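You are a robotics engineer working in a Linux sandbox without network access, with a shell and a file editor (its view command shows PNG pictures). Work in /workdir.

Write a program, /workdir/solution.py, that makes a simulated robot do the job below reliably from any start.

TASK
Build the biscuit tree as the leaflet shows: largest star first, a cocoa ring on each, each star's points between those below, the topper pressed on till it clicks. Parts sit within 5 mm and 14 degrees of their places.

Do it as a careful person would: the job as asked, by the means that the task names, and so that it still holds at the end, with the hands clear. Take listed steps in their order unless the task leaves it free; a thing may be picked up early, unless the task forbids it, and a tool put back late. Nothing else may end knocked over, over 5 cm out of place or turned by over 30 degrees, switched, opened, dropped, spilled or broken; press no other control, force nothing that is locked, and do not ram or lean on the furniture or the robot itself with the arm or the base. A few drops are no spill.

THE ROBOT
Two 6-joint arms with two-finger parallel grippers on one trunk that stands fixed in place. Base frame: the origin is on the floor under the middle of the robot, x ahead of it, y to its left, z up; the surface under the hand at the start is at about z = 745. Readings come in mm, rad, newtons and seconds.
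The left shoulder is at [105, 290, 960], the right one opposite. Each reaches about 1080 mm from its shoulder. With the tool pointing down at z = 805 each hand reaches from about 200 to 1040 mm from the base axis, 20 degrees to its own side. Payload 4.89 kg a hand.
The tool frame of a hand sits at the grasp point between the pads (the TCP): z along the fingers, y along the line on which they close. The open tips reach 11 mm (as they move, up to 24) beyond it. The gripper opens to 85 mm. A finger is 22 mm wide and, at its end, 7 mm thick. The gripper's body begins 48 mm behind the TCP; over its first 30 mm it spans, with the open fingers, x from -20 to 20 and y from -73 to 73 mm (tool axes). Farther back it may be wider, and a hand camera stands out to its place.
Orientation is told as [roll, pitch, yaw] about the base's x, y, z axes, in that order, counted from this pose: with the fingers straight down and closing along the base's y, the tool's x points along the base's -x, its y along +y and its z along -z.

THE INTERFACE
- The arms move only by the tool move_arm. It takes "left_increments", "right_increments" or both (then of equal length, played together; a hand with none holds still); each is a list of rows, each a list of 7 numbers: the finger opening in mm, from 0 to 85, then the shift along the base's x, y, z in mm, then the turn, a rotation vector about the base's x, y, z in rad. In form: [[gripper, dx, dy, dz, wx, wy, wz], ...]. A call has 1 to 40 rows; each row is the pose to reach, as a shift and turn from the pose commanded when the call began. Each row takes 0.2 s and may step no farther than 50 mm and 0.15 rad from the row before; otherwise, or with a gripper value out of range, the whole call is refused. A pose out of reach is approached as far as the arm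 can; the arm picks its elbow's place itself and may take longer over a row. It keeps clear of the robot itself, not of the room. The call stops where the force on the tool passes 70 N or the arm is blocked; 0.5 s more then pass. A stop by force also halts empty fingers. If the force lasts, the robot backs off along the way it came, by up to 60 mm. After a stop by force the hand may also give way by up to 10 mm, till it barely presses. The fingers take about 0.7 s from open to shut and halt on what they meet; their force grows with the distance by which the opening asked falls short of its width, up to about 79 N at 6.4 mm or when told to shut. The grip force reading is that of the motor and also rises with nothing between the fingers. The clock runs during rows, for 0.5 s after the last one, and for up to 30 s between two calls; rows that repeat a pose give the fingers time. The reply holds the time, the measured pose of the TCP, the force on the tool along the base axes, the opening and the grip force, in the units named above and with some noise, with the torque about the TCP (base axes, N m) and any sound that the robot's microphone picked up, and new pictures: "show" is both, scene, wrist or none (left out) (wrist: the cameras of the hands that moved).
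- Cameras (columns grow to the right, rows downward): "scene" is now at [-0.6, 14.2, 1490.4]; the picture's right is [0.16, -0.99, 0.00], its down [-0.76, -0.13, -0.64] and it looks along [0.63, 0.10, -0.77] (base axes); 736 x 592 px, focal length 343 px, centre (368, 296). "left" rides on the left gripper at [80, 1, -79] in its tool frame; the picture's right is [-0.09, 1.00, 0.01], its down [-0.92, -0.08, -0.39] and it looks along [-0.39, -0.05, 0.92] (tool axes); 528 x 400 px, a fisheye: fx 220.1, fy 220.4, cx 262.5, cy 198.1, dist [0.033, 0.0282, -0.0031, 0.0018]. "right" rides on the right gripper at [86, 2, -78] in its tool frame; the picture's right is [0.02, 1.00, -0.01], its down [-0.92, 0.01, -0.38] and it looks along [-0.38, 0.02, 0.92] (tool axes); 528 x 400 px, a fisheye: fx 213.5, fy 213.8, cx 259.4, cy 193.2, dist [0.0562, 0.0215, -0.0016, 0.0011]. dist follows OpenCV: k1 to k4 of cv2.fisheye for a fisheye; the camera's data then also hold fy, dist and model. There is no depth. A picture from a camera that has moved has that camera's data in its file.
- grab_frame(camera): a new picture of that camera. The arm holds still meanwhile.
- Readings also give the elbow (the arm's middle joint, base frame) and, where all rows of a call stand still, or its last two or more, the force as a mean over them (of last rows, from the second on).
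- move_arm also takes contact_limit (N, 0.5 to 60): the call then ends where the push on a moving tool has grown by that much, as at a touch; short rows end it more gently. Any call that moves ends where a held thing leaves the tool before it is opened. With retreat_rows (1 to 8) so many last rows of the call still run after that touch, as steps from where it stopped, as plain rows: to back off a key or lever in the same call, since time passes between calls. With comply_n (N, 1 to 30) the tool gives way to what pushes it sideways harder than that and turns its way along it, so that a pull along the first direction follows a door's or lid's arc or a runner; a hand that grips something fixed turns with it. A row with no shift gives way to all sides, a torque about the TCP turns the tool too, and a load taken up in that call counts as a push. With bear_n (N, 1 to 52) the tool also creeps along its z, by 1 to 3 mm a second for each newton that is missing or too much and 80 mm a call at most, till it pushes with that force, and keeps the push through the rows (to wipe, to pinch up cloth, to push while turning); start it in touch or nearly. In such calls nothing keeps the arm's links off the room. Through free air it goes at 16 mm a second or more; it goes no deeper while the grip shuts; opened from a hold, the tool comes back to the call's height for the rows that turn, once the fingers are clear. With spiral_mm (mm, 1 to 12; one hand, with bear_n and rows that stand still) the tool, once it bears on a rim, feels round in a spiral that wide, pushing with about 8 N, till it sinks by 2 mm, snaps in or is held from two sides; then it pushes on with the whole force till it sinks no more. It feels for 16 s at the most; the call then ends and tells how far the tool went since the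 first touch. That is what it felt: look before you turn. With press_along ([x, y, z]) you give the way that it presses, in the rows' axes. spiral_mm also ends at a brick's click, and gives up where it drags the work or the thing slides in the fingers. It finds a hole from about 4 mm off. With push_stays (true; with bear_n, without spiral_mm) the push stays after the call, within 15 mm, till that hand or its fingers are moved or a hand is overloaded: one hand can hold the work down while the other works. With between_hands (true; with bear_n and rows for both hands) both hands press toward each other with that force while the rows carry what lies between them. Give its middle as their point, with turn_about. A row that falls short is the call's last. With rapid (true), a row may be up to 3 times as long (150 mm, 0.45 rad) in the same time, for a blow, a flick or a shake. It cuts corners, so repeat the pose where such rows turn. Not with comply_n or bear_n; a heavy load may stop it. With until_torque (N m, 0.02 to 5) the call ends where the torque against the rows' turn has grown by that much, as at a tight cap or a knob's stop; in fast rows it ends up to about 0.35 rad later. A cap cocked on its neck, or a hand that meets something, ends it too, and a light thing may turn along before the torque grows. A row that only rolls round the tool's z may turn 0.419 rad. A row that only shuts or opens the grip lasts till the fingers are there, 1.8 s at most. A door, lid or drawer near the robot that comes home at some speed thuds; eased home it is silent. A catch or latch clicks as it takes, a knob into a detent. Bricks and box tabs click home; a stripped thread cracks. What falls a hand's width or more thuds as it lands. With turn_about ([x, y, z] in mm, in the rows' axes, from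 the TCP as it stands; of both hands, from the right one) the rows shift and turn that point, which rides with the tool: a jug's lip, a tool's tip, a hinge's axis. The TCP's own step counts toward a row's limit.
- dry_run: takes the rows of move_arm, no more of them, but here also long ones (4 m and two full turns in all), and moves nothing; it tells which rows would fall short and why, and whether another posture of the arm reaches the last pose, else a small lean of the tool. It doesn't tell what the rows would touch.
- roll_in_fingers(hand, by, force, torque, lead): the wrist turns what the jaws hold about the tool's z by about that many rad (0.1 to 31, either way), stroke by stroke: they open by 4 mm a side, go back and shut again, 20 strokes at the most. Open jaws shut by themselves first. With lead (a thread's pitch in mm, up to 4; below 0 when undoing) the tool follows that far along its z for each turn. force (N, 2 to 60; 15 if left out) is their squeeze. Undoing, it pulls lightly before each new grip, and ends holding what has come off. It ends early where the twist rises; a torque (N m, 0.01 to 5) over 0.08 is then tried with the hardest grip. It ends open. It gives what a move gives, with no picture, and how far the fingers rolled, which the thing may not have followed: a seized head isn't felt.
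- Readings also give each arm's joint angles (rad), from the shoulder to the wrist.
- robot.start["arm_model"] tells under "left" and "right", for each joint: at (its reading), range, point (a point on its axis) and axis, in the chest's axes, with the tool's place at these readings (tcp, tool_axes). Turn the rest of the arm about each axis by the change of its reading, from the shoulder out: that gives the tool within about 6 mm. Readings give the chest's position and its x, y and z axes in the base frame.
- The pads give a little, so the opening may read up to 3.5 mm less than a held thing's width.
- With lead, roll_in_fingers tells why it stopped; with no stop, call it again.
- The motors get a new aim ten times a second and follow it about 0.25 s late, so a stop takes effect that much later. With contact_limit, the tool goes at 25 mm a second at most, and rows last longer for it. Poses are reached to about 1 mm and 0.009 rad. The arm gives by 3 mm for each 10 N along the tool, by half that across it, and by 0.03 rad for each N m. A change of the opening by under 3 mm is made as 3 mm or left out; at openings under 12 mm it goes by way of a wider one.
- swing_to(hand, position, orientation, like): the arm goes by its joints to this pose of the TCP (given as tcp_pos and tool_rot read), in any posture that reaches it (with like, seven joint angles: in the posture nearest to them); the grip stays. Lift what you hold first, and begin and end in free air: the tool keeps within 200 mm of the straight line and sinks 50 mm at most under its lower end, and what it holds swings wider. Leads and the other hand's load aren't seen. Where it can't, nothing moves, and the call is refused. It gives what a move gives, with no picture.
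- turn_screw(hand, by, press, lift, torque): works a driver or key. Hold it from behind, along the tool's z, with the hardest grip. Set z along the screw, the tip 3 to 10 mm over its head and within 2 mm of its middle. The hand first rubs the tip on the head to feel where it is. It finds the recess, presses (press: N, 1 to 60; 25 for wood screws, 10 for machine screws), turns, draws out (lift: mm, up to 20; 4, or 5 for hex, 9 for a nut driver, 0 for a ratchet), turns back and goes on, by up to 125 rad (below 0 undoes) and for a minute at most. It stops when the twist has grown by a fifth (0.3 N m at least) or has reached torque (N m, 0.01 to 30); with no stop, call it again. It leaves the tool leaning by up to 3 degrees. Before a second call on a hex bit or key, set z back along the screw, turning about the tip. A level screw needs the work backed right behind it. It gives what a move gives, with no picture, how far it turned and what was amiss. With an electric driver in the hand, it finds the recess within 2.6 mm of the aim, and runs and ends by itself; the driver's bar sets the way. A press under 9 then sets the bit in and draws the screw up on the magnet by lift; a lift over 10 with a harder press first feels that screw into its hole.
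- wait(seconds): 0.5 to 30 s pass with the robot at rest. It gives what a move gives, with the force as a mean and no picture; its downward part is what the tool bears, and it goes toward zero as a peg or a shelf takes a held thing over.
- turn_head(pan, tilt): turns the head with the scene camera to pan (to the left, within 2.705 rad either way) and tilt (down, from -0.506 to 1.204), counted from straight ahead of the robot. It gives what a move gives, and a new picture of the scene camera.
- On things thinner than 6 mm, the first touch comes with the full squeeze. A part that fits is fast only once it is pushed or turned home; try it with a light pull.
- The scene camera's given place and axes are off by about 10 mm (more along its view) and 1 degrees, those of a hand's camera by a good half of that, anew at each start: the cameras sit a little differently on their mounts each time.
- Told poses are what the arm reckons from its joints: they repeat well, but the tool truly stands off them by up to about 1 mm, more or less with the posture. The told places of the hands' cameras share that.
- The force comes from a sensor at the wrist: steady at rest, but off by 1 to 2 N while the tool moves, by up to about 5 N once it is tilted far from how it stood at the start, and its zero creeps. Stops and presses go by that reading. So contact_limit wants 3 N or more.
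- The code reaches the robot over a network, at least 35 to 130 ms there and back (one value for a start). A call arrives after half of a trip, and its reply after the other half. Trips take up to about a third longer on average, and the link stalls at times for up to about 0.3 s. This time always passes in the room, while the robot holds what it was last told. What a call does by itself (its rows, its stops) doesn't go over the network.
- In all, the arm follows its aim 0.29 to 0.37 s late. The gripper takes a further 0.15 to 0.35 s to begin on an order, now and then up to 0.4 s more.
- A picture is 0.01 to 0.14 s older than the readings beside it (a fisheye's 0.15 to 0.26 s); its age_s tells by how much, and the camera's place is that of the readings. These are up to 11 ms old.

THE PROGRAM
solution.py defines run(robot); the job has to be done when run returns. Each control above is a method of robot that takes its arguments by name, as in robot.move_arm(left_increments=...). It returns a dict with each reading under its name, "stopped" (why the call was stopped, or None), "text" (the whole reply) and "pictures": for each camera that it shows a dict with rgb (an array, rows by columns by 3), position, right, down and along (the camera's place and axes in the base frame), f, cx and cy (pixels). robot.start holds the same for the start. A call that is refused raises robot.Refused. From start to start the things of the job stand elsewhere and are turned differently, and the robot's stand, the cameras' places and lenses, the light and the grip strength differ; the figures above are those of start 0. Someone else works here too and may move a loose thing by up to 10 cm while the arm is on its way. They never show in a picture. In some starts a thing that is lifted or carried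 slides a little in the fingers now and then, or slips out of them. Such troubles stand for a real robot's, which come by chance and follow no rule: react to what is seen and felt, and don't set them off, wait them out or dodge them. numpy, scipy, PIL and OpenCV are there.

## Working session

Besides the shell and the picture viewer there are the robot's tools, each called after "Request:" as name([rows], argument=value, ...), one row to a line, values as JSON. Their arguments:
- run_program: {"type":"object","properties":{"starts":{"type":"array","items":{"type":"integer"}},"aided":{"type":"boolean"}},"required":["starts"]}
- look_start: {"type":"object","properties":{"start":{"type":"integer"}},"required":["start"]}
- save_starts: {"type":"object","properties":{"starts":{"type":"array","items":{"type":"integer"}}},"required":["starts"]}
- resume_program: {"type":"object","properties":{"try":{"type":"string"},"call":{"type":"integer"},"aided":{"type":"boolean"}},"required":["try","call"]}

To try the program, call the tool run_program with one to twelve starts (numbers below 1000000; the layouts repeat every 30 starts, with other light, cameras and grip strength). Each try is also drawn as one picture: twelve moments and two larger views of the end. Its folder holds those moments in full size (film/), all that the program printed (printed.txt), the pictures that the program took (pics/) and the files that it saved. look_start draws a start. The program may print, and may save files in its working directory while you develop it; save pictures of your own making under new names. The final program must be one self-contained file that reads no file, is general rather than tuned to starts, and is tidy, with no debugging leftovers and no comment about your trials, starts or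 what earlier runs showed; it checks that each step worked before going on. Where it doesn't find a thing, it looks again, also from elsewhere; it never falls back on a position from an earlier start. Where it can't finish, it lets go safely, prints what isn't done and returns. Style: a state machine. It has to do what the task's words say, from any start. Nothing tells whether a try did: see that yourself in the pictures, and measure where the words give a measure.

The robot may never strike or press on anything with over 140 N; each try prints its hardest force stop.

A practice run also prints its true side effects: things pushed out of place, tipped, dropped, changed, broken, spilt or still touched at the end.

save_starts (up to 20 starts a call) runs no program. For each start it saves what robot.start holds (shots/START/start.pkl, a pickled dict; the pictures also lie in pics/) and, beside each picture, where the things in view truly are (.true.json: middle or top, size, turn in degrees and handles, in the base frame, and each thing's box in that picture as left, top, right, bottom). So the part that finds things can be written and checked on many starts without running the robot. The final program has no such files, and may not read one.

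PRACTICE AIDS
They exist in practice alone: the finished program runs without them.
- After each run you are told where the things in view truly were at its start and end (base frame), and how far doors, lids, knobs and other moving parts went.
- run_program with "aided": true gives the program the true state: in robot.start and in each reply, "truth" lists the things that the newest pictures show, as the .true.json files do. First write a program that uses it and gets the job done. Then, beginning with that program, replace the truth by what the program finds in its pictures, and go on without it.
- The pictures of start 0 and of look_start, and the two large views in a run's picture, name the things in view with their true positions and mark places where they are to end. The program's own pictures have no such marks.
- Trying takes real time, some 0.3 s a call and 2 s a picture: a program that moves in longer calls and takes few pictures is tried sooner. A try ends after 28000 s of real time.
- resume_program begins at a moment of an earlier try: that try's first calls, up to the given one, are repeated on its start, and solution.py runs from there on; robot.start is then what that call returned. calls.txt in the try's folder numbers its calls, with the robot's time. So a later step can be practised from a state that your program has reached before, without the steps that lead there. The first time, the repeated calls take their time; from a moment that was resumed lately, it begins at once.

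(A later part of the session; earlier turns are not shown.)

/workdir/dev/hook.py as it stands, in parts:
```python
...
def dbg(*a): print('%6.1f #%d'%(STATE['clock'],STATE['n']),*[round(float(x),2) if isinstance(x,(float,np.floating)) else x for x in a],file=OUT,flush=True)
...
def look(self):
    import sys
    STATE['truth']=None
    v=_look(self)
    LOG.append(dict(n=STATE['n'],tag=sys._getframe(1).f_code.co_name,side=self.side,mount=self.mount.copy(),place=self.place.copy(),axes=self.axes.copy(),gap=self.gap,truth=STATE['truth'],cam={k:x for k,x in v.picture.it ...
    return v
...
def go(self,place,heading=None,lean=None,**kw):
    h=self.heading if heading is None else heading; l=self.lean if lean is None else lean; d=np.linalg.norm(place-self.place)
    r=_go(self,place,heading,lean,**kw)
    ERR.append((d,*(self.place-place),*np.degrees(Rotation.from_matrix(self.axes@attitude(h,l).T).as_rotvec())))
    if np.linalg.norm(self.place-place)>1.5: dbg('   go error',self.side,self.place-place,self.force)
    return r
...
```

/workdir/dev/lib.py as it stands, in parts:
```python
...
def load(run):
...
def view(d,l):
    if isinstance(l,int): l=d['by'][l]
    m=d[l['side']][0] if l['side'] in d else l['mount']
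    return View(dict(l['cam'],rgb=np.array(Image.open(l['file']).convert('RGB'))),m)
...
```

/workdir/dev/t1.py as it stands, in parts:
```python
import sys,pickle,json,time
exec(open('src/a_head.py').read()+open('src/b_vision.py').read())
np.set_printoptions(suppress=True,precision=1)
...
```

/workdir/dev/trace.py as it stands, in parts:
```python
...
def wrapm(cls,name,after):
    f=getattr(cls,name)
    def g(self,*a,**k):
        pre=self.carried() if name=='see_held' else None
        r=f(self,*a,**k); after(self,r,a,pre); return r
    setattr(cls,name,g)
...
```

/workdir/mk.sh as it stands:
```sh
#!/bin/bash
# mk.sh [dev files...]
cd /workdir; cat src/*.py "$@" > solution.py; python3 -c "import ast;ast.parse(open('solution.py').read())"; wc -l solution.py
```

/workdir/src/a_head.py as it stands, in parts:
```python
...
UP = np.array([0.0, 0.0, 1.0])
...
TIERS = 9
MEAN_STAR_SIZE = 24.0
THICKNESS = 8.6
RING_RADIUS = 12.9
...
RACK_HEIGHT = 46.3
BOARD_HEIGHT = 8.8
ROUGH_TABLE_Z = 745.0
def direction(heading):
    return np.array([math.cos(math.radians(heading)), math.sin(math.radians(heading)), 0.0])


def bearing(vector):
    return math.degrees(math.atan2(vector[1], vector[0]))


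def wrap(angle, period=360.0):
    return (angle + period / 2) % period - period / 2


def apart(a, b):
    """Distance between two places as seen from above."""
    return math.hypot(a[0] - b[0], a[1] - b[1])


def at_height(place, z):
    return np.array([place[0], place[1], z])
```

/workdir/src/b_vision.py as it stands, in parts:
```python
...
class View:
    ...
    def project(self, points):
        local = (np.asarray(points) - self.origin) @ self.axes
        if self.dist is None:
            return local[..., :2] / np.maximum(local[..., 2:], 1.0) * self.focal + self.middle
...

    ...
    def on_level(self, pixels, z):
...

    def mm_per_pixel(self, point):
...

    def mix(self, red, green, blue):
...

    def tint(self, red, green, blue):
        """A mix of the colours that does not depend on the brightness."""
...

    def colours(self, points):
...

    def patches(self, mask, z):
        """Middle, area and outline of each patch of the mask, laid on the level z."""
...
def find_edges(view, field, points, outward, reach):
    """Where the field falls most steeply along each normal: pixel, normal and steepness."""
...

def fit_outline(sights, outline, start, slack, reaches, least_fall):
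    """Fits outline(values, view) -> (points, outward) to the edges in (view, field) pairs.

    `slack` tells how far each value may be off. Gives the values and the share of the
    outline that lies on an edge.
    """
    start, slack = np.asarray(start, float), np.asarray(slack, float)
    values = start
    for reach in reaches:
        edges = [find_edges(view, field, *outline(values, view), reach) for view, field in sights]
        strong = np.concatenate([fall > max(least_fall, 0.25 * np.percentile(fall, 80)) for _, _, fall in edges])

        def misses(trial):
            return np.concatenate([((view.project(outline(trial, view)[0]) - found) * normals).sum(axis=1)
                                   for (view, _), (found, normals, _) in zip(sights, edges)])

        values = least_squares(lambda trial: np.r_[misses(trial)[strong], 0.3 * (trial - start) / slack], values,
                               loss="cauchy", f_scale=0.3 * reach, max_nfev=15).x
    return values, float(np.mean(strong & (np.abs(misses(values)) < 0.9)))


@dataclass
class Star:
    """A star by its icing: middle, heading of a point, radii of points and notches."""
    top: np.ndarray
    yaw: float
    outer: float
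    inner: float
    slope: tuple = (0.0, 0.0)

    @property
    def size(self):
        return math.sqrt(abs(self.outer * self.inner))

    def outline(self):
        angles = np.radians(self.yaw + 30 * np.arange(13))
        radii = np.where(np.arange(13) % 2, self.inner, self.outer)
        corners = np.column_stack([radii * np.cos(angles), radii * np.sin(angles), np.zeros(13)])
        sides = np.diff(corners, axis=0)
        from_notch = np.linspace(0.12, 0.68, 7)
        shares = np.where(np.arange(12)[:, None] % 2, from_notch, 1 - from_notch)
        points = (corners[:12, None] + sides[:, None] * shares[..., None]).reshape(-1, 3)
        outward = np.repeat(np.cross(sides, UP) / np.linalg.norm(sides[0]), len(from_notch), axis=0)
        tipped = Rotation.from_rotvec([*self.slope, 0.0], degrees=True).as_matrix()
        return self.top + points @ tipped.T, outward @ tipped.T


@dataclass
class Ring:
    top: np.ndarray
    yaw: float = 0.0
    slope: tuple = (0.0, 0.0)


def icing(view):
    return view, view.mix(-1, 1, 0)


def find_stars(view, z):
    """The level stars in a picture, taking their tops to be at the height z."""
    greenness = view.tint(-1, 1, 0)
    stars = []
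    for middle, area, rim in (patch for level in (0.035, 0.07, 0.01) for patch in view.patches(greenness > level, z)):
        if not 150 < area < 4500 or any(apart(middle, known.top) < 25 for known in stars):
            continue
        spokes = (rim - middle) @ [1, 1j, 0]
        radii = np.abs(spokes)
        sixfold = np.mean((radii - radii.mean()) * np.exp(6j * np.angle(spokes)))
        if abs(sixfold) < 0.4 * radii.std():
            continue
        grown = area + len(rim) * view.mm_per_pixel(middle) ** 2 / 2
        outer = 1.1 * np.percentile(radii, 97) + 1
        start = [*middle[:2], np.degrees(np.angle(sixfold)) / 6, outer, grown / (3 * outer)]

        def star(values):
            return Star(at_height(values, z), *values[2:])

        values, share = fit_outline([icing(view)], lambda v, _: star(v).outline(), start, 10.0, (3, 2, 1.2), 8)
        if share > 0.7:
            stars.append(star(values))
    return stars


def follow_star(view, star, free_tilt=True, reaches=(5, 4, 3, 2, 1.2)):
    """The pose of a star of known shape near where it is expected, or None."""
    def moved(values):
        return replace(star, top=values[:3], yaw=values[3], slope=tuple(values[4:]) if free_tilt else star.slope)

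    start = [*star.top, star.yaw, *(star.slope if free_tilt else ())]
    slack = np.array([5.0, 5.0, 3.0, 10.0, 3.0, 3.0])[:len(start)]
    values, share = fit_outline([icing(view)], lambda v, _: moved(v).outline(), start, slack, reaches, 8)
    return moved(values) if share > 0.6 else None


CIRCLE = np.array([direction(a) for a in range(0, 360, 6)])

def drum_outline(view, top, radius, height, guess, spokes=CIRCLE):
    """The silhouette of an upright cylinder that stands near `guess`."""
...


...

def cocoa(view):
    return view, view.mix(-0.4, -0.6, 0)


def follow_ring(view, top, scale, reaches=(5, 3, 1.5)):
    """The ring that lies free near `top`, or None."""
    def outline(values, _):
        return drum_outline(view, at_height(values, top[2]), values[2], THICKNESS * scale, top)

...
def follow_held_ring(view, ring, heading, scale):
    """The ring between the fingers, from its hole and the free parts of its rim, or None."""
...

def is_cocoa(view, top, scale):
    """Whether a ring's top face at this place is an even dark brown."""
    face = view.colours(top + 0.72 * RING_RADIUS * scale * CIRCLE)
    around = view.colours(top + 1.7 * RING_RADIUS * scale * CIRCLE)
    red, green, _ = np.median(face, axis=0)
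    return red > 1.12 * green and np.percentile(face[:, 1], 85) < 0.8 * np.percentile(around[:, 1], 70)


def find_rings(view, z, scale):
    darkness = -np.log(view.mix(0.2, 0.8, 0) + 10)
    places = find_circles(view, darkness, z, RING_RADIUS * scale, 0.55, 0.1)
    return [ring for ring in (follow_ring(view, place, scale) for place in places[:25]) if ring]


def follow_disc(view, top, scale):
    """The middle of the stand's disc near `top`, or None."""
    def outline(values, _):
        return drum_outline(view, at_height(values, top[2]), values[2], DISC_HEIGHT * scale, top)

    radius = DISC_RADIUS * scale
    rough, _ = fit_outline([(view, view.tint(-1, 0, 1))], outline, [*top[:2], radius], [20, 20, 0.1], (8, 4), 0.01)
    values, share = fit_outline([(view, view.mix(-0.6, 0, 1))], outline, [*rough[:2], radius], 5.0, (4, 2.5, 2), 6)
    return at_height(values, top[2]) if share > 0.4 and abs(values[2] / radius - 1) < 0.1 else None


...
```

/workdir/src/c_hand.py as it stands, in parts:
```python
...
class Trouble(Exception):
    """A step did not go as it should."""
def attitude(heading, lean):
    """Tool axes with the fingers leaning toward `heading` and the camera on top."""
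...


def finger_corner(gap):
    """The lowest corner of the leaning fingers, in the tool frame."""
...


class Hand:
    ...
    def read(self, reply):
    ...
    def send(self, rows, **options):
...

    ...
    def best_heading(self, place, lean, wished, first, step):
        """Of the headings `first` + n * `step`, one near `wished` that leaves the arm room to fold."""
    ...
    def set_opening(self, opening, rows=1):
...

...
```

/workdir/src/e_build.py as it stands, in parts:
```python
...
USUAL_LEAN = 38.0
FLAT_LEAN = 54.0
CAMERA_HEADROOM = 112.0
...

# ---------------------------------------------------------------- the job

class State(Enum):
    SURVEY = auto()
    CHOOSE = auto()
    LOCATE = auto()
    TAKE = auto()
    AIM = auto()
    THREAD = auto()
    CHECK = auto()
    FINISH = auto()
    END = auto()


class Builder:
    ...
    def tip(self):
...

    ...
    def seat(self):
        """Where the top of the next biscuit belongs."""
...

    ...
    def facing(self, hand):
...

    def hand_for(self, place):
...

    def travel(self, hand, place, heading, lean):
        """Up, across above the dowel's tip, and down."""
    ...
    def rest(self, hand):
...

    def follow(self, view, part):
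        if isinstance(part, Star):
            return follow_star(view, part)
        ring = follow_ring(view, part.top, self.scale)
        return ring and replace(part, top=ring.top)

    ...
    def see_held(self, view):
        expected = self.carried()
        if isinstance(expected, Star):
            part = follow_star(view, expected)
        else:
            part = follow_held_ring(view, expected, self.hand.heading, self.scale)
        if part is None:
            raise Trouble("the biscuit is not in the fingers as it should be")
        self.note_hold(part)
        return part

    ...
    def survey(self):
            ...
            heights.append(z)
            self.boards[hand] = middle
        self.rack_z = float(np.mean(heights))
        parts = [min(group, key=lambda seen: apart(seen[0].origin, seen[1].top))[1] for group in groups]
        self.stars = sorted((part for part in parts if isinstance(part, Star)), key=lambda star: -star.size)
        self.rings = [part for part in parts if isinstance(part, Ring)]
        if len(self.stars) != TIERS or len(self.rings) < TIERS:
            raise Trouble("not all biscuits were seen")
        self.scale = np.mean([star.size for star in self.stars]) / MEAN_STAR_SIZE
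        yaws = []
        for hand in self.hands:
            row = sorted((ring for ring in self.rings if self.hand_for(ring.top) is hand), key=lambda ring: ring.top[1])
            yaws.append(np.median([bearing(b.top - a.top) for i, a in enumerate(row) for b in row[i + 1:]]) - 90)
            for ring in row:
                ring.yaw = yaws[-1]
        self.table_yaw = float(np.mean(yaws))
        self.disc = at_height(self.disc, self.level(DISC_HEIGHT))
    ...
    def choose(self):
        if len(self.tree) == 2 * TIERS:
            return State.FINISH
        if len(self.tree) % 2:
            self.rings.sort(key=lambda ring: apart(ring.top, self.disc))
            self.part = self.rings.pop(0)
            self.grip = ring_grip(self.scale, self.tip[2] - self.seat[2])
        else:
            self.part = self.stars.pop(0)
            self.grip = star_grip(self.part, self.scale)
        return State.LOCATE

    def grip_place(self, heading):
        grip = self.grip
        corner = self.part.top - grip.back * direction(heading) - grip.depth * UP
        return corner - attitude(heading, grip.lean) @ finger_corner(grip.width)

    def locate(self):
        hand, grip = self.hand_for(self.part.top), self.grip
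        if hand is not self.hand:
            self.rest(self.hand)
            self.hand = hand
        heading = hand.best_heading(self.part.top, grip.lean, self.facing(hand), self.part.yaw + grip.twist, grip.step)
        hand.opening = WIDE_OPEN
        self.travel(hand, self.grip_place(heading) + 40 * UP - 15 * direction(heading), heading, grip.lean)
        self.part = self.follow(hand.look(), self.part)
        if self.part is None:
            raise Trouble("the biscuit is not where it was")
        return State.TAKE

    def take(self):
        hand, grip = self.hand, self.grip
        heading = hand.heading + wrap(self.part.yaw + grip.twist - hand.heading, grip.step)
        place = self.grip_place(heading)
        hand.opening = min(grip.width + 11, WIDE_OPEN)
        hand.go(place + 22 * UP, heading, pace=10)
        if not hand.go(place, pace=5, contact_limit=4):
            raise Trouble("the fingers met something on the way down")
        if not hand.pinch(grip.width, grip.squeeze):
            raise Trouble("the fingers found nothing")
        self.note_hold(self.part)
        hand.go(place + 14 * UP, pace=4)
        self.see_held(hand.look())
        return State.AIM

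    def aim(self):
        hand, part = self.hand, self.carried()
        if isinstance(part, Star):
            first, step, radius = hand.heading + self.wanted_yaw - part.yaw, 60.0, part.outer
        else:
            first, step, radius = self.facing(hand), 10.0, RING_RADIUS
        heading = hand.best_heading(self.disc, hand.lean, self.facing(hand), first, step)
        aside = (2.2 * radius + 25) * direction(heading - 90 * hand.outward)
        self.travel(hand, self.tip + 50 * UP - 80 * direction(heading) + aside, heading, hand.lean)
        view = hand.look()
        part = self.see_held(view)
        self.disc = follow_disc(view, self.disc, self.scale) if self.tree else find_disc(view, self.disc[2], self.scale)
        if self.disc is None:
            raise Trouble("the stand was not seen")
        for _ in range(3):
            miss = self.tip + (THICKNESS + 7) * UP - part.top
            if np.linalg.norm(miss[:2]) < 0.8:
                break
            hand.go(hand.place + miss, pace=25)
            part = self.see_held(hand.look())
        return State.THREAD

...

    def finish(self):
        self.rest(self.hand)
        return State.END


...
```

View /workdir/v/m2.png

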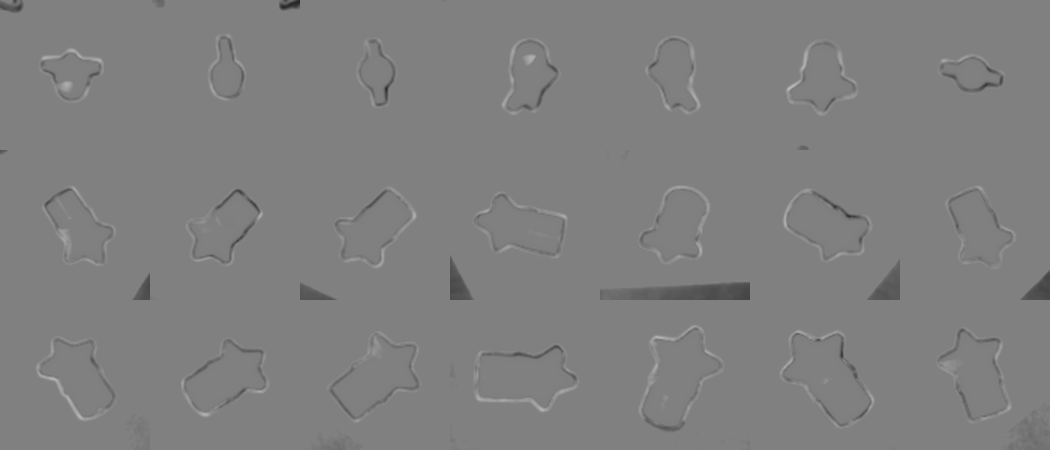

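```bash
cd /workdir
python3 - <<'E'
s=open('src/a_head.py').read()
s=s.replace("MEAN_STAR_SIZE = 24.0","MEAN_STAR_SIZE = 23.87").replace("BOARD_HEIGHT = 8.8","BOARD_HEIGHT = 9.3\nSOCKET_RADIUS = 10.7\nSOCKET_HEIGHT = 17.1\nPLATE_MIDDLE = 29.7\nPLATE_RADIUS = 17.9\nPLATE_THICKNESS = 6.2")
open('src/a_head.py','w').write(s)

s=open('src/b_vision.py').read()
a=s.index("        start = [*middle[:2], np.degrees"); b=s.index("def follow_star(")
s=s[:a]+'''        star = measure_star(view, Star(middle, np.degrees(np.angle(sixfold)) / 6, outer, grown / (3 * outer)))
        stars += [star] if star else []
    return stars


def measure_star(view, rough):
    """Place, turn and shape of a level star whose height is known, or None."""
    def star(values):
        return Star(at_height(values, rough.top[2]), *values[2:])

    start = [*rough.top[:2], rough.yaw, rough.outer, rough.inner]
    values, share = fit_outline(view, icing(view), lambda v: star(v).outline(), start, 10.0, (3, 2, 1.2), 8)
    return star(values) if share > 0.7 else None


def follow_star(view, star):
    """The pose of a star of known shape near where it is expected, or None."""
    def moved(values):
        return replace(star, top=values[:3], yaw=values[3], slope=tuple(values[4:]))

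    best, best_share = None, 0.6
    for reaches in ((4, 3, 2, 1.2), (10, 8, 6, 5, 4, 3, 2, 1.2)):
        values, share = fit_outline(view, icing(view), lambda v: moved(v).outline(),
                                    [*star.top, star.yaw, *star.slope], [5, 5, 3, 10, 3, 3], reaches, 8)
        if share > best_share:
            best, best_share = moved(values), share
        if best_share > 0.75:
            break
    return best


'''+s[s.index("CIRCLE = np.array"):]
a=s.index("def fit_outline("); b=s.index("@dataclass\nclass Star")
s=s[:a]+'''def fit_outline(view, field, outline, start, slack, reaches, least_fall):
    """Fits outline(values) -> (points, outward) to the edges of the field.

    `slack` tells how far each value may be off. Gives the values and the share of the
    outline that lies on an edge.
    """
    start, slack = np.asarray(start, float), np.asarray(slack, float)
    values = start
    for reach in reaches:
        found, normals, fall = find_edges(view, field, *outline(values), reach)
        strong = fall > max(least_fall, 0.25 * np.percentile(fall, 80))

        def misses(trial):
            return ((view.project(outline(trial)[0]) - found) * normals).sum(axis=1)

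        values = least_squares(lambda trial: np.r_[misses(trial)[strong], 0.3 * (trial - start) / slack], values,
                               loss="cauchy", f_scale=0.3 * reach, max_nfev=15).x
    return values, float(np.mean(strong & (np.abs(misses(values)) < 0.9)))


'''+s[b:]
s=s.replace("    return view, view.mix(-1, 1, 0)","    return view.mix(-1, 1, 0)")
a=s.index("def cocoa(view)"); b=s.index("def is_cocoa(")
s=s[:a]+'''def follow_ring(view, ring, scale, spokes=CIRCLE):
    """The ring near where it is expected, or None; `spokes` point to the free parts of its rim."""
    def outline(values):
        return drum_outline(view, at_height(values, ring.top[2]), values[2], THICKNESS * scale, ring.top, spokes)

    radius = RING_RADIUS * scale
    darker, redder = view.mix(-0.4, -0.6, 0), view.mix(0.7, -1, 0)
    for field in (darker, redder):
        values, share = fit_outline(view, field, outline, [*ring.top[:2], radius], [5, 5, 1], (5, 3, 1.5), 5)
        top = at_height(values, ring.top[2])
        if share > 0.55 and abs(values[2] / radius - 1) < 0.09 and is_cocoa(view, top, scale):
            return replace(ring, top=top)
    return None


'''+s[b:]
a=s.index("def is_cocoa("); b=s.index("def find_rings(")
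s=s[:a]+'''def is_cocoa(view, top, scale):
    """Whether a ring's top face at this place is dark brown."""
    face = view.colours(top + 0.72 * RING_RADIUS * scale * CIRCLE)
    around = view.colours(top + 1.7 * RING_RADIUS * scale * CIRCLE)
    red, green, _ = np.median(face, axis=0)
    return red > 1.1 * green and np.percentile(face[:, 1], 65) < 0.8 * np.percentile(around[:, 1], 75)


'''+s[b:]
s=s.replace("follow_ring(view, place, scale) for place","follow_ring(view, Ring(place), scale) for place")
s=s.replace('''    def outline(values, _):
        return drum_outline(view, at_height(values, top[2]), values[2], DISC''','''    def outline(values):
        return drum_outline(view, at_height(values, top[2]), values[2], DISC''')
s=s.replace("fit_outline([(view, view.tint(-1, 0, 1))], outline","fit_outline(view, view.tint(-1, 0, 1), outline").replace("fit_outline([(view, view.mix(-0.6, 0, 1))], outline","fit_outline(view, view.mix(-0.6, 0, 1), outline")
s+='''

@dataclass
class Topper:
    """The middle of its socket's mouth, and its axes: x across the plate, z toward the tip."""
    foot: np.ndarray
    turn: Rotation

    @property
    def axis(self):
        return self.turn.apply(UP)

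    def pieces(self, scale):
        """Corners of the convex pieces: the socket and the five points."""
        rim = SOCKET_RADIUS * CIRCLE[::2]
        pieces = [np.concatenate([rim, rim + SOCKET_HEIGHT * UP])]
        radii = PLATE_RADIUS * np.array([0.59, 1, 1, 0.59, 0.1])
        face = np.array([0, PLATE_THICKNESS / 2, 0])
        for point in range(5):
            angles = np.radians(72 * point + np.array([-36, -4.5, 4.5, 36, 180]))
            corners = np.column_stack([radii * np.sin(angles), 0 * radii, PLATE_MIDDLE + radii * np.cos(angles)])
            pieces.append(np.concatenate([corners + face, corners - face]))
        return [self.foot + self.turn.apply(scale * piece) for piece in pieces]


def yellowness(view):
    return view.tint(0.6, 0.4, -1)


class Silhouette:
    """The yellow patch that a picture shows at a place."""
    SPAN = 110

    def __init__(self, view, place):
        self.view = view
        self.corner = np.round(view.project(place)) - self.SPAN // 2
        field = cv2.getRectSubPix(yellowness(view), (self.SPAN, self.SPAN), tuple(self.corner + (self.SPAN - 1) / 2))
        radii = np.hypot(*(np.indices(field.shape) - self.SPAN // 2)) * view.mm_per_pixel(place)
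        yellow, ground = np.percentile(field[radii < 12], 85), np.median(field[(radii > 20) & (radii < 35)])
        cover = np.clip((field - ground) / max(yellow - ground, 0.04) * 1.6 - 0.3, 0, 1)
        _, labels = cv2.connectedComponents((cover > 0.5).astype(np.uint8))
        own = labels == 1 + np.argmax(np.bincount(labels[radii < 12], minlength=2)[1:])
        self.cover = cover * cv2.dilate(own.astype(np.uint8), np.ones((5, 5), np.uint8))

    def misses(self, pieces):
        drawn = np.zeros((4 * self.SPAN, 4 * self.SPAN), np.uint8)
        for piece in pieces:
            pixels = 16 * (4 * (self.view.project(piece) - self.corner) + 1.5)
            cv2.fillConvexPoly(drawn, cv2.convexHull(np.round(pixels).astype(np.int32)), 255, cv2.LINE_8, 4)
        drawn = cv2.resize(drawn, (self.SPAN, self.SPAN), interpolation=cv2.INTER_AREA) / 255
        return (cv2.GaussianBlur(drawn, (0, 0), 1.0) - self.cover).ravel()


def spot_toppers(view, z):
    """Places of yellow patches of about the topper's size, the yellowest first."""
    field = yellowness(view)
    places = []
    for level in np.arange(0.4, 0.15, -0.03):
        mask = cv2.morphologyEx((field > level).astype(np.uint8), cv2.MORPH_OPEN, np.ones((3, 3), np.uint8))
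        for middle, area, _ in view.patches(mask, z):
            if 300 < area < 1500 and all(apart(middle, place) > 30 for place in places):
                places.append(middle)
    return places


def measure_topper(views, middle, scale):
    """The topper near `middle`, standing or lying, from its silhouettes; or None."""
    silhouettes = [Silhouette(view, middle) for view in views]

    def posed(values, turn):
        turn = Rotation.from_rotvec(3 * values[3:], degrees=True) * turn
        return Topper(middle + values[:3] - turn.apply(21 * scale * UP), turn)

    def misses(values, turn):
        pieces = posed(values, turn).pieces(scale)
        return np.concatenate([silhouette.misses(pieces) for silhouette in silhouettes])

    def refine(values, turn, free, rounds):
        for _ in range(rounds):
            miss = misses(values, turn)
            slopes = np.column_stack([(misses(values + 0.5 * unit, turn) - misses(values - 0.5 * unit, turn))
                                      for unit in np.eye(6)[:free]])
            values = values - np.eye(6)[:, :free] @ np.linalg.solve(slopes.T @ slopes + np.eye(free), slopes.T @ miss)
        return np.abs(misses(values, turn)).sum(), values, turn

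    turns = [(0, heading) for heading in range(0, 180, 20)] + [(100, heading) for heading in range(0, 360, 20)]
    trials = [refine(np.zeros(6), Rotation.from_euler("xz", turn, degrees=True), 3, 3) for turn in turns]
    trials.sort(key=lambda trial: trial[0])
    miss, values, turn = min((refine(*trial[1:], 6, 15) for trial in trials[:4]), key=lambda trial: trial[0])
    return posed(values, turn) if miss < 0.2 * sum(silhouette.cover.sum() for silhouette in silhouettes) else None
'''
open('src/b_vision.py','w').write(s)

s=open('src/e_build.py').read()
a=s.index("@dataclass\nclass Grip"); b=s.index("# ---------------------------------------------------------------- the job")
s=s[:a]+'''@dataclass
class Grip:
    """How a biscuit is taken.

    The hand heads `twist` from the biscuit's yaw, give or take whole steps. The fingers'
    corner goes `back` behind its middle, `aside` to the left and `depth` under its top.
    """
    twist: float
    step: float
    lean: float
    back: float
    aside: float
    depth: float
    width: float
    squeeze: float


def star_grip(star, scale):
    """By two points near the star's middle; if the jaws can't span them, by a flank and the next point."""
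    reach, blunt, thickness = 1.84 * star.size - 8.6 * scale, 2.55 * scale, THICKNESS * scale
    for spread in (90, 60):
        back, across, _ = direction(spread)
        width = 2 * (reach * across + blunt * back)
        if width < 72:
            return Grip(spread, 60.0, USUAL_LEAN, reach * back, 0.0, thickness + 3.0, width, 2.8)
    notch = star.inner * direction(30)
    taper = bearing([star.outer - notch[0], notch[1]])
    flank = direction(taper) @ [blunt, reach, 0]
    point, back = direction(30 + taper) @ [reach, blunt, 0], direction(30 + taper) @ [-blunt, reach, 0]
    return Grip(-taper, 60.0, 44.0, back + 1.0, (point - flank) / 2, thickness + 3.5, point + flank, 4.0)


def ring_grip(scale, dowel_left):
    """Leaning further where the dowel would otherwise meet the camera."""
    lean = FLAT_LEAN if dowel_left > CAMERA_HEADROOM else USUAL_LEAN
    return Grip(22.5, 45.0, lean, 0.0, 0.0, THICKNESS * scale + 1.0, 2 * RING_RADIUS * scale - 0.4, 1.5)


'''+s[b:]
s=s.replace('''        ring = follow_ring(view, part.top, self.scale)
        return ring and replace(part, top=ring.top)''','''        return follow_ring(view, part, self.scale)''')
s=s.replace("part = follow_held_ring(view, expected, self.hand.heading, self.scale)","part = follow_ring(view, expected, self.scale, CIRCLE[abs(CIRCLE @ direction(self.hand.heading)) > 0.55])")
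s=s.replace("self.part.top - grip.back * direction(heading) - grip.depth * UP","self.part.top - grip.back * direction(heading) + grip.aside * direction(heading + 90) - grip.depth * UP")
s=s.replace('''        self.part = self.follow(hand.look(), self.part)
        if self.part is None:''','''        view = hand.look()
        self.part = self.follow(view, self.part)
        if isinstance(self.part, Star):
            top = view.on_level(view.project(self.part.top), self.rack_z)
            self.part = measure_star(view, replace(self.part, top=top))
            self.grip = star_grip(self.part, self.scale)
        if self.part is None:''')
s=s.replace("hand.go(place + 22 * UP, heading, pace=10)","hand.go(place + 22 * UP, heading, grip.lean, pace=10)")
open('src/e_build.py','w').write(s)
E
cat > dev/t5.py <<'E'
exec(open('/workdir/dev/lib.py').read())
for s in (0,2,8):
    d=load(f'012_start{s}'); sc=d['scale']; board=d['rack']-(RACK_HEIGHT-BOARD_HEIGHT)*sc
    V=[view(d,l) for l in d['log'] if l['tag']=='topper_views']
    print([np.round(p[:2]) for p in spot_toppers(V[0],board+15)])
    m=spot_toppers(V[7],board+15)[0]
    for pair in ((7,5),(1,4),(3,6)):
        t=time.time(); T=measure_topper([V[i] for i in pair],m,sc)
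        print(s,T and (T.foot-board*UP,T.axis,round(bearing(T.turn.apply([1,0,0]))%180,1)),round(time.time()-t,1))
d=load('012_start0')
for n in (104,107,109,111,183,190):
    l=d['by'][n]; r=Ring(**l['part'][1]); f=follow_ring(view(d,l),r,d['scale'],CIRCLE[abs(CIRCLE @ direction(l['heading'])) > 0.55]); print(n,f and f.top-r.top)
E
python3 dev/t5.py
```

```text
[array([ 578., -299.])]
0 (array([ 576.46, -298.51,    0.83]), array([-0.  ,  0.01,  1.  ]), 137.7) 1.0
0 (array([ 577.21, -297.35,    0.96]), array([-0.02, -0.01,  1.  ]), 137.4) 1.0
0 (array([ 576.35, -298.24,    1.4 ]), array([0.02, 0.02, 1.  ]), 138.2) 1.0
[array([1022., -212.]), array([ 692., -342.]), array([ 950., -577.])]
2 (array([ 693.62, -324.23,   15.29]), array([-0.05, -0.97, -0.23]), 177.1) 1.0
2 (array([ 693.58, -324.16,   15.45]), array([-0.05, -0.97, -0.22]), 177.3) 1.0
2 (array([ 693.45, -324.45,   14.4 ]), array([-0.05, -0.97, -0.22]), 177.2) 1.1
[array([1135., -182.]), array([ 500., -256.])]
8 (array([ 495.28, -277.52,   13.91]), array([ 0.17,  0.97, -0.19]), 169.5) 1.0
8 (array([ 496.09, -277.14,   12.66]), array([ 0.16,  0.96, -0.23]), 170.1) 1.0
8 (array([ 495.09, -277.65,   13.77]), array([ 0.18,  0.96, -0.2 ]), 170.5) 1.0
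104 [ 0.46 -0.17  0.  ]
107 [0.14 0.02 0.  ]
109 [-0.15  0.2   0.  ]
111 [-0.08 -0.25  0.  ]
183 [ 0.19 -0.16  0.  ]
190 [ 0.15 -0.05  0.  ]
```

```bash
cd /workdir && python3 - <<'E'
s=open('src/e_build.py').read()
s=s.replace("    FINISH = auto()","    FIND_TOPPER = auto()\n    STAND_TOPPER = auto()\n    TAKE_TOPPER = auto()\n    PRESS_TOPPER = auto()\n    FINISH = auto()")
s=s.replace('''        if len(self.tree) == 2 * TIERS:
            return State.FINISH''','''        if len(self.tree) == 2 * TIERS:
            return State.FIND_TOPPER''')
s=s.replace("        self.scale = np.mean([star.size","        self.posts = [part.top for part in parts]\n        self.scale = np.mean([star.size")
s=s.replace('''    def finish(self):''','''    def see_topper(self, hand, place):
        middle, heading = at_height(place, self.level(BOARD_HEIGHT + 15)), self.facing(hand) + 20 * -hand.outward
        views = []
        for lean, back in ((40.0, 35), (0.0, 5)):
            self.travel(hand, middle + 70 * UP - back * direction(heading), heading, lean) if not views else hand.go(
                middle + 70 * UP - back * direction(heading), heading, lean)
            views.append(hand.look())
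        near = [spot for spot in spot_toppers(views[0], middle[2]) if apart(spot, middle) < 35]
        return measure_topper(views, near[0], self.scale) if near else None

    def find_topper(self):
        if self.hand is not self.hands[1]:
            self.rest(self.hand)
        self.hand = hand = self.hands[1]
        self.rest(hand)
        for place in spot_toppers(hand.look(), self.level(BOARD_HEIGHT + 15)):
            if apart(place, self.boards[hand]) < 260:
                self.topper = self.see_topper(hand, place)
                if self.topper:
                    return State.TAKE_TOPPER if self.topper.axis[2] > 0.9 else State.STAND_TOPPER
        raise Trouble("the topper was not found")

    def free_spot(self, hand, behind):
        """A place on the board with no post near it or under the low hand behind it."""
        posts = [post for post in self.posts if self.hand_for(post) is hand]
        hull = cv2.convexHull(np.float32(posts)[:, :2].copy())

        def room(spot):
            points = [spot + reach * behind for reach in (0, 60, 110, 150)]
            return min(min(cv2.pointPolygonTest(hull, tuple(point[:2]), True) + 45,
                           *(apart(point, post) for post in posts)) for point in points)

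        steps = range(-150, 151, 10)
        return max((self.boards[hand] + [x, y, 0] for x in steps for y in steps), key=room)

    def stand_topper(self):
        hand, topper = self.hand, self.topper
        points = topper.foot + (PLATE_MIDDLE + 0.31 * PLATE_RADIUS) * self.scale * topper.axis
        width = 1.95 * PLATE_RADIUS * self.scale
        inward = self.table_yaw + hand.inward(90)
        tip_heading = bearing(topper.axis)
        if abs(wrap(tip_heading - hand.inward(125))) < 90:
            heading, lean, last_heading, last_lean = tip_heading % 360, -32.0, inward, 63.0
        else:
            heading, lean, last_heading, last_lean = (tip_heading + 180) % 360, 45.0, (inward + 180) % 360, -50.0
        corner = finger_corner(width) * [np.sign(lean), 1, 1]
        place = points - attitude(heading, lean) @ corner
        hand.opening = width + 12
        self.travel(hand, place + 25 * UP, heading, lean)
        hand.go(place - 14 * UP, pace=1.5, contact_limit=4)
        hand.go(hand.place + 2.4 * UP)
        hand.set_opening(width - 8)
        offset = hand.axes.T @ (topper.foot - hand.place)
        hand.go(hand.place + 70 * UP, pace=20)
        spot = at_height(self.free_spot(hand, -direction(inward)), self.level(BOARD_HEIGHT))
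        place = spot - attitude(last_heading, last_lean) @ offset
        hand.go(place + 75 * UP, last_heading, 0.0)
        hand.go(place + 45 * UP, last_heading, last_lean)
        hand.go(place + 10 * UP, pace=15)
        hand.go(place - 5 * UP, pace=1.5, contact_limit=4)
        hand.look()
        hand.set_opening(width + 16, rows=2)
        hand.go(hand.place + 60 * UP, pace=12)
        return State.FIND_TOPPER

    def take_topper(self):
        hand, topper = self.hand, self.topper
        heading = hand.best_heading(topper.foot, 0.0, hand.inward(125), bearing(topper.turn.apply([1, 0, 0])), 180.0)
        reach = SOCKET_HEIGHT * self.scale + 1.5 + finger_corner(PLATE_THICKNESS)[2]
        hand.opening = 26.0
        self.travel(hand, topper.foot + (reach + 40) * UP, heading, 0.0)
        if not hand.go(topper.foot + reach * UP, pace=5, contact_limit=4):
            raise Trouble("the fingers met something on the way down")
        hand.set_opening(0.0)
        self.held = hand.axes.T @ (topper.foot - hand.place)
        hand.look()
        hand.go(hand.place + 30 * UP, pace=10)
        hand.look()
        return State.PRESS_TOPPER

    def press_topper(self):
        hand = self.hand
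        heading = self.table_yaw + hand.inward(90)
        reach = -attitude(heading, 0.0) @ self.held
        self.travel(hand, self.tip + reach + 25 * UP - 75 * direction(heading), heading, 0.0)
        self.disc = follow_disc(hand.look(), self.disc, self.scale)
        hand.go(self.tip + reach + 6 * UP, pace=25)
        hand.look()
        self.experiment()
        return State.FINISH

    def finish(self):''')
open('src/e_build.py','w').write(s)
s=open('dev/trace.py').read()
s=s.replace("JAW=[]\n","""wrapm(Builder,'see_topper',lambda b,r,a,pre: dbg('  topper',r and (r.foot-UP*b.level(BOARD_HEIGHT),r.axis)))
JAW=[]
""")
open('dev/trace.py','w').write(s)
E
cat > dev/e10.py <<'E'
EXTRA=1.5
def experiment(b):
    hand=b.hand
    rep=lambda t: dbg('  press',t,'foot-tip',(hand.place+hand.axes@b.held-b.tip),'F',hand.force,'gap',hand.gap,'gf',hand.squeeze)
    dbg('stack top - tip',b.seat[2]-THICKNESS*b.scale-b.tip[2]); rep('start')
    hand.go(hand.place-22*UP,pace=1.5,contact_limit=4); rep('touch'); hand.look()
    for i in range(24):
        hand.send([[0,0,0,-1,0,0,0]]*2); rep(i)
        if hand.heard or hand.force[2]>50: break
    hand.look()
    for i in range(20):
        hand.send([[0,0,0,1 if hand.force[2]<10 else 2,0,0,0]]*2); rep('up')
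        if hand.force[2]<-3 or (hand.place+hand.axes@b.held-b.tip)[2]>-4: break
    hand.send([[0,0,0,-1,0,0,0]]*2)
    hand.set_opening(30,rows=2); hand.go(hand.place+45*UP,pace=10,contact_limit=30); hand.look()
    hand.opening=85
    hand.go(b.tip-110*direction(hand.heading)+40*UP,lean=40.); hand.look()
    hand.go(b.tip-110*direction(hand.heading)-50*UP,lean=75.); hand.look()
Builder.experiment=experiment
E
./mk.sh dev/hook.py dev/trace.py dev/e10.py
```

```text
1045 solution.py
```

Request:
run_program(starts=[0,2,8], aided=true)

```text
start 0: the program ran to its end; ended at 231 s after 130 calls; force stops 0; side effects: tree star is still touched; picture: runs/013_start0/film.png
truly, at the start (base frame, mm): iced star biscuit middle [623.0, 549.0, 787.0], turned -12.0 degrees; cocoa ring biscuit middle [398.0, 566.0, 787.0], turned -83.0 degrees; iced star biscuit middle [513.0, 402.0, 787.0], turned 41.0 degrees; cocoa ring biscuit middle [405.0, 505.0, 787.0], turned -83.0 degrees; iced star biscuit middle [673.0, -102.0, 787.0], turned 55.0 degrees; cocoa ring biscuit middle [412.0, 443.0, 787.0], turned -83.0 degrees; iced star biscuit middle [644.0, 408.0, 787.0], turned -22.0 degrees; cocoa ring biscuit middle [424.0, 339.0, 787.0], turned -83.0 degrees; iced star biscuit middle [494.0, 548.0, 787.0], turned -111.0 degrees; cocoa ring biscuit middle [456.0, -111.0, 787.0], turned -78.0 degrees; iced star biscuit middle [576.0, -209.0, 787.0], turned -179.0 degrees; cocoa ring biscuit middle [468.0, -168.0, 787.0], turned -78.0 degrees; iced star biscuit middle [552.0, -108.0, 787.0], turned -165.0 degrees; cocoa ring biscuit middle [479.0, -224.0, 787.0], turned -78.0 degrees; iced star biscuit middle [699.0, -209.0, 787.0], turned 83.0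 degrees; cocoa ring biscuit middle [491.0, -281.0, 787.0], turned -78.0 degrees
truly, at the end (base frame, mm): iced star biscuit middle [567.0, 148.0, 768.0], turned -20.0 degrees; cocoa ring biscuit middle [398.0, 566.0, 787.0], turned -83.0 degrees; iced star biscuit middle [513.0, 402.0, 787.0], turned 40.0 degrees; cocoa ring biscuit middle [405.0, 505.0, 787.0], turned -83.0 degrees; iced star biscuit middle [673.0, -102.0, 787.0], turned 55.0 degrees; cocoa ring biscuit middle [412.0, 443.0, 787.0], turned -83.0 degrees; iced star biscuit middle [644.0, 408.0, 787.0], turned -22.0 degrees; cocoa ring biscuit middle [566.0, 149.0, 776.0], turned -53.0 degrees; iced star biscuit middle [494.0, 548.0, 787.0], turned -111.0 degrees; cocoa ring biscuit middle [456.0, -111.0, 787.0], turned -78.0 degrees; iced star biscuit middle [576.0, -209.0, 787.0], turned -179.0 degrees; cocoa ring biscuit middle [468.0, -168.0, 787.0], turned -78.0 degrees; iced star biscuit middle [552.0, -108.0, 787.0], turned -165.0 degrees; cocoa ring biscuit middle [479.0, -224.0, 787.0], turned -78.0 degrees; iced star biscuit middle [699.0, -209.0, 787.0], turned 83.0 degrees; cocoa ring biscuit middle [491.0, -281.0, 787.0], turned -78.0 degrees
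ast):
  File "solution.py", line 1024, in run
    try: B.run()
         ~~~~~^^
  File "solution.py", line 637, in run
    state = getattr(self, state.name.lower())()
  File "solution.py", line 795, in take
    raise Trouble("the fingers found nothing")
<run_path>.Trouble: the fingers found nothing

start 2: the program ran to its end; ended at 340 s after 197 calls; force stops 0; side effects: none; picture: runs/013_start2/film.png
truly, at the start (base frame, mm): iced star biscuit middle [538.0, 336.0, 798.0], turned -29.0 degrees; cocoa ring biscuit middle [413.0, 503.0, 798.0], turned 155.0 degrees; iced star biscuit middle [745.0, -144.0, 798.0], turned 154.0 degrees; cocoa ring biscuit middle [423.0, 439.0, 798.0], turned -82.0 degrees; iced star biscuit middle [648.0, 493.0, 798.0], turned -35.0 degrees; cocoa ring biscuit middle [432.0, 376.0, 798.0], turned -82.0 degrees; iced star biscuit middle [674.0, 347.0, 798.0], turned -49.0 degrees; cocoa ring biscuit middle [448.0, 268.0, 798.0], turned -82.0 degrees; iced star biscuit middle [655.0, -264.0, 798.0], turned 5.0 degrees; cocoa ring biscuit middle [522.0, -173.0, 798.0], turned -73.0 degrees; iced star biscuit middle [513.0, 488.0, 798.0], turned -11.0 degrees; cocoa ring biscuit middle [539.0, -231.0, 798.0], turned -73.0 degrees; iced star biscuit middle [621.0, -161.0, 798.0], turned -7.0 degrees; cocoa ring biscuit middle [556.0, -289.0, 798.0], turned -4.0 degrees; iced star biscuit middle [783.0, -252.0, 798.0], turned -21.0 degrees; cocoa ring biscuit middle [574.0, -346.0, 798.0], turned -73.0 degrees
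truly, at the end (base frame, mm): iced star biscuit middle [639.0, 65.0, 778.0], turned -17.0 degrees; cocoa ring biscuit middle [413.0, 503.0, 798.0], turned 155.0 degrees; iced star biscuit middle [640.0, 65.0, 796.0], turned 133.0 degrees; cocoa ring biscuit middle [423.0, 439.0, 798.0], turned -82.0 degrees; iced star biscuit middle [648.0, 493.0, 798.0], turned -35.0 degrees; cocoa ring biscuit middle [432.0, 376.0, 798.0], turned -82.0 degrees; iced star biscuit middle [674.0, 347.0, 798.0], turned -49.0 degrees; cocoa ring biscuit middle [639.0, 65.0, 804.0], turned -50.0 degrees; iced star biscuit middle [655.0, -264.0, 798.0], turned 5.0 degrees; iced star biscuit middle [513.0, 488.0, 798.0], turned -11.0 degrees; cocoa ring biscuit middle [539.0, -231.0, 798.0], turned -73.0 degrees; iced star biscuit middle [621.0, -161.0, 798.0], turned -7.0 degrees; cocoa ring biscuit middle [556.0, -289.0, 798.0], turned -4.0 degrees; iced star biscuit middle [783.0, -252.0, 798.0], turned -21.0 degrees; cocoa ring biscuit middle [574.0, -346.0, 798.0], turned -73.0 degrees; iced star biscuit middle [802.0, -334.0, 798.0], turned -158.0 degrees
   ~~~~~~~^^^^^^^^^^^^^^^^^^^^^^^^^^^^^^^^^^^^
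  File "solution.py", line 976, in go
    r=_go(self,place,heading,lean,**kw)
  File "solution.py", line 497, in go
    raise Trouble(f"the {self.side} hand did not get where it was sent")
<run_path>.Trouble: the left hand did not get where it was sent

start 8: the program ran to its end; ended at 390 s after 225 calls; force stops 0; side effects: tree star is still touched; picture: runs/013_start8/film.png
truly, at the start (base frame, mm): iced star biscuit middle [416.0, 381.0, 781.0], turned 9.0 degrees; cocoa ring biscuit middle [318.0, 558.0, 781.0], turned -89.0 degrees; iced star biscuit middle [543.0, 517.0, 781.0], turned -105.0 degrees; cocoa ring biscuit middle [318.0, 495.0, 781.0], turned -89.0 degrees; iced star biscuit middle [600.0, -47.0, 781.0], turned -58.0 degrees; cocoa ring biscuit middle [319.0, 433.0, 781.0], turned -89.0 degrees; iced star biscuit middle [549.0, 373.0, 781.0], turned -128.0 degrees; cocoa ring biscuit middle [320.0, 327.0, 781.0], turned -89.0 degrees; iced star biscuit middle [412.0, 530.0, 781.0], turned -52.0 degrees; cocoa ring biscuit middle [380.0, -48.0, 781.0], turned -80.0 degrees; iced star biscuit middle [499.0, -152.0, 781.0], turned -31.0 degrees; cocoa ring biscuit middle [390.0, -106.0, 781.0], turned -80.0 degrees; iced star biscuit middle [478.0, -48.0, 781.0], turned -10.0 degrees; cocoa ring biscuit middle [400.0, -164.0, 781.0], turned -80.0 degrees; iced star biscuit middle [623.0, -155.0, 781.0], turned -3.0 degrees; cocoa ring biscuit middle [410.0, -222.0, 781.0], turned -80.0 degrees
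truly, at the end (base frame, mm): iced star biscuit middle [510.0, 158.0, 761.0], turned 36.0 degrees; cocoa ring biscuit middle [318.0, 558.0, 781.0], turned -89.0 degrees; iced star biscuit middle [510.0, 159.0, 779.0], turned -114.0 degrees; cocoa ring biscuit middle [318.0, 495.0, 781.0], turned -89.0 degrees; iced star biscuit middle [599.0, -47.0, 781.0], turned -59.0 degrees; cocoa ring biscuit middle [319.0, 433.0, 781.0], turned -89.0 degrees; iced star biscuit middle [549.0, 373.0, 781.0], turned -128.0 degrees; cocoa ring biscuit middle [510.0, 158.0, 787.0], turned -58.0 degrees; iced star biscuit middle [412.0, 530.0, 781.0], turned -52.0 degrees; iced star biscuit middle [499.0, -152.0, 781.0], turned -31.0 degrees; cocoa ring biscuit middle [390.0, -106.0, 781.0], turned -80.0 degrees; iced star biscuit middle [478.0, -48.0, 781.0], turned -10.0 degrees; cocoa ring biscuit middle [400.0, -164.0, 781.0], turned -80.0 degrees; iced star biscuit middle [623.0, -155.0, 781.0], turned -3.0 degrees; cocoa ring biscuit middle [410.0, -222.0, 781.0], turned -80.0 degrees; iced star biscuit middle [632.0, -237.0, 781.0], turned -59.0 degrees
ast):
  File "solution.py", line 1024, in run
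    try: B.run()
         ~~~~~^^
  File "solution.py", line 637, in run
    state = getattr(self, state.name.lower())()
  File "solution.py", line 795, in take
    raise Trouble("the fingers found nothing")
<run_path>.Trouble: the fingers found nothing
```

```bash
cd /workdir && cat > show.sh <<'E'
#!/bin/bash
# show.sh run pattern
for d in runs/$1_start*; do echo "== $d"; grep -E '^ *[0-9.]+ #' $d/out.txt | grep -E "$2" | sed -E 's/ [+-][0-9.]+:0\.[01]\b//g; s/ +/ /g' | cut -c1-${3:-190}; done
E
chmod +x show.sh; ./show.sh 013 'pinch|!!|error|Trace'; grep -A4 pinch runs/013_start2/out.txt | grep held | cut -c1-120; tail -22 runs/013_start2/out.txt | grep -E 'line|#'; grep -B2 pinch runs/013_start0/out.txt | tail -3
```

```text
== runs/013_start0
 99.6 #52 pinch left h 302 w 53.6 +3.00:0.2 -0.15:1.9 -0.30:0.9 -0.45:1.0 -0.60:4.6 gap-w 0.0 True
 163.5 #89 pinch left h 254 w 25.4 +3.00:0.3 -0.60:1.7 gap-w -0.7 True
 230.7 #130 pinch left h 294 w 50.2 -0.60:3.6 -0.75:1.1 -0.90:0.5 gap-w 0.0 False
 230.7 #130 Traceback (most recent call last):
== runs/013_start2
 104.1 #56 pinch left h 285 w 56.3 -1.05:1.5 -1.20:0.3 -1.65:2.0 gap-w -0.4 True
 176.2 #99 pinch right h 84 w 26.5 +3.00:0.2 +0.30:0.2 -0.60:0.2 -1.50:2.6 gap-w -0.5 True
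 242.3 #140 pinch right h 107 w 52.5 +1.20:0.2 -0.60:0.8 -0.75:0.4 -1.20:2.5 gap-w -0.5 True
 311.6 #182 pinch left h 256 w 26.5 +2.10:0.2 -0.60:1.3 -1.20:3.0 gap-w -0.5 True
 340.2 #197 !! move_arm stopped in row 14 (left hand): the arm was blocked (forearm on something outside); the commanded pose is now the measured one []
 340.2 #197 Traceback (most recent call last):
== runs/013_start8
 108.7 #58 pinch left h 262 w 54.9 -0.60:0.4 -1.05:0.3 -1.50:3.2 -1.65:3.5 -1.80:3.9 -1.95:4.5 gap-w -0.4 True
 177.7 #98 pinch right h 122 w 26.0 -1.05:2.2 gap-w -0.8 True
 251.5 #142 pinch left h 269 w 51.3 -1.05:1.7 -1.65:2.8 gap-w -0.5 True
 325.3 #187 pinch left h 248 w 26.0 +2.55:0.2 -1.05:1.3 -1.20:0.2 -1.65:3.2 gap-w -0.8 True
 389.6 #225 pinch right h 74 w 46.8 +0.75:0.2 +0.30:0.7 +0.15:0.5 gap-w 0.5 False
 389.6 #225 Traceback (most recent call last):
 106.2 #58   held d [0.2 0.3 0.4] dyaw 0.11 sl [-0.1  0.6] gf 2.4 TRUE d=[-0.3  0.6  0.1] dyaw=-0 tilt=0
 111.6 #61   held d [0.1 0.4 0.3] dyaw -0.28 sl [0.1 0.1] gf 2.2 TRUE d=[ 0.6 -0.6  0.6] dyaw=-1 tilt=0
 114.9 #63   held d [-0.3 -0.3 -0. ] dyaw 0.04 sl [-0.   0.4] gf 3.1 TRUE d=[ 0.5 -0.5 -0.1] dyaw=-1 tilt=0
 178.4 #101   held d [ 0.2 -0.3  0. ] dyaw 0.0 sl [-0.1  0. ] gf 2.3 TRUE d=[-0.3  0.2 -0.1] dyaw=-1 tilt=0
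 182.9 #104   held d [-0.2  0.2  0. ] dyaw 0.0 sl [ 0.2 -0.3] gf 3.1 TRUE d=[-0.1 -0.  -0.6] dyaw=-0 tilt=0
 185.2 #106   held d [ 0.4 -0.1  0. ] dyaw 0.0 sl [ 0.1 -0.3] gf 3.1 TRUE d=[ 0.3 -0.5 -0.5] dyaw=-0 tilt=0
 244.4 #142   held d [-0.2  0.   0.8] dyaw -0.5 sl [ 0.1 -0.1] gf 3.0 TRUE d=[ 0.  -0.1 -0.8] dyaw=-0 tilt=0
 249.8 #145   held d [-0.1 -0.2  0.3] dyaw 0.19 sl [ 0.3 -0.1] gf 2.9 TRUE d=[-0.1 -0.5 -0.3] dyaw=0 tilt=0
 252.6 #147   held d [ 0.   0.  -0.1] dyaw 0.0 sl [ 0.4 -0.6] gf 2.2 TRUE d=[-0.3 -0.4 -0.3] dyaw=0 tilt=0
 313.7 #184   held d [-0.5 -0.2  0. ] dyaw 0.0 sl [0. 0.] gf 2.7 TRUE d=[0.7 0.1 1.4] dyaw=-1 tilt=0
 318.3 #187   held d [0.2 0.1 0. ] dyaw 0.0 sl [-0.3  0.1] gf 2.6 TRUE d=[ 0.4 -0.1  1.6] dyaw=-0 tilt=0
 320.5 #189   held d [0.3 0.1 0. ] dyaw 0.0 sl [-0.2  0. ] gf 3.2 TRUE d=[ 0.3 -0.   2.2] dyaw=-0 tilt=0
 329.6 #191   held d [ 0.1 -0.1  0. ] dyaw 0.0 sl [-0.2  0. ] gf 2.6 TRUE d=[-0.   0.2  1.4] dyaw=-0 tilt=0
 334.8 #195   follow Ring [639.   65.  808.7] yaw 40.3 sl [0. 0.] [ 0.7 -0.   0. ] TRUE d=[-0.  -0.  -0.4] dyaw=-0 tilt=0
 334.8 #195 CHOOSE 4 Star [647.1 493.1 800.6] yaw 55.4 sl [0. 0.] tw -18 lean 44 w 47.5
 340.2 #197    !! move_arm stopped in row 14 (left hand): the arm was blocked (forearm on something outside); the commanded pose is now the measured one []
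 340.2 #197 Traceback (most recent call last):
  File "solution.py", line 1024, in run
  File "solution.py", line 637, in run
  File "solution.py", line 775, in locate
  File "solution.py", line 670, in travel
  File "solution.py", line 976, in go
  File "solution.py", line 497, in go
 187.1 #102 CHOOSE 2 Star [512.2 402.9 791.1] yaw 10.6 sl [0. 0.] tw -17 lean 44 w 49.6
 194.1 #106   follow Star [512.3 402.9 792.6] yaw 10.5 sl [0.1 0.1] [0.1 0.1 1.5] TRUE d=[ 0.7 -0.9 -1.3] dyaw=1 tilt=0
 230.7 #130   pinch left h 294 w 50.2 +3.00:0.0 +2.55:0.1 +2.10:0.0 +1.65:0.0 +1.20:0.0 +0.75:0.1 +0.30:0.1 -0.15:0.0 -0.60:3.6 -0.75:1.1 -0.90:0.5 gap-w 0.0 False
```

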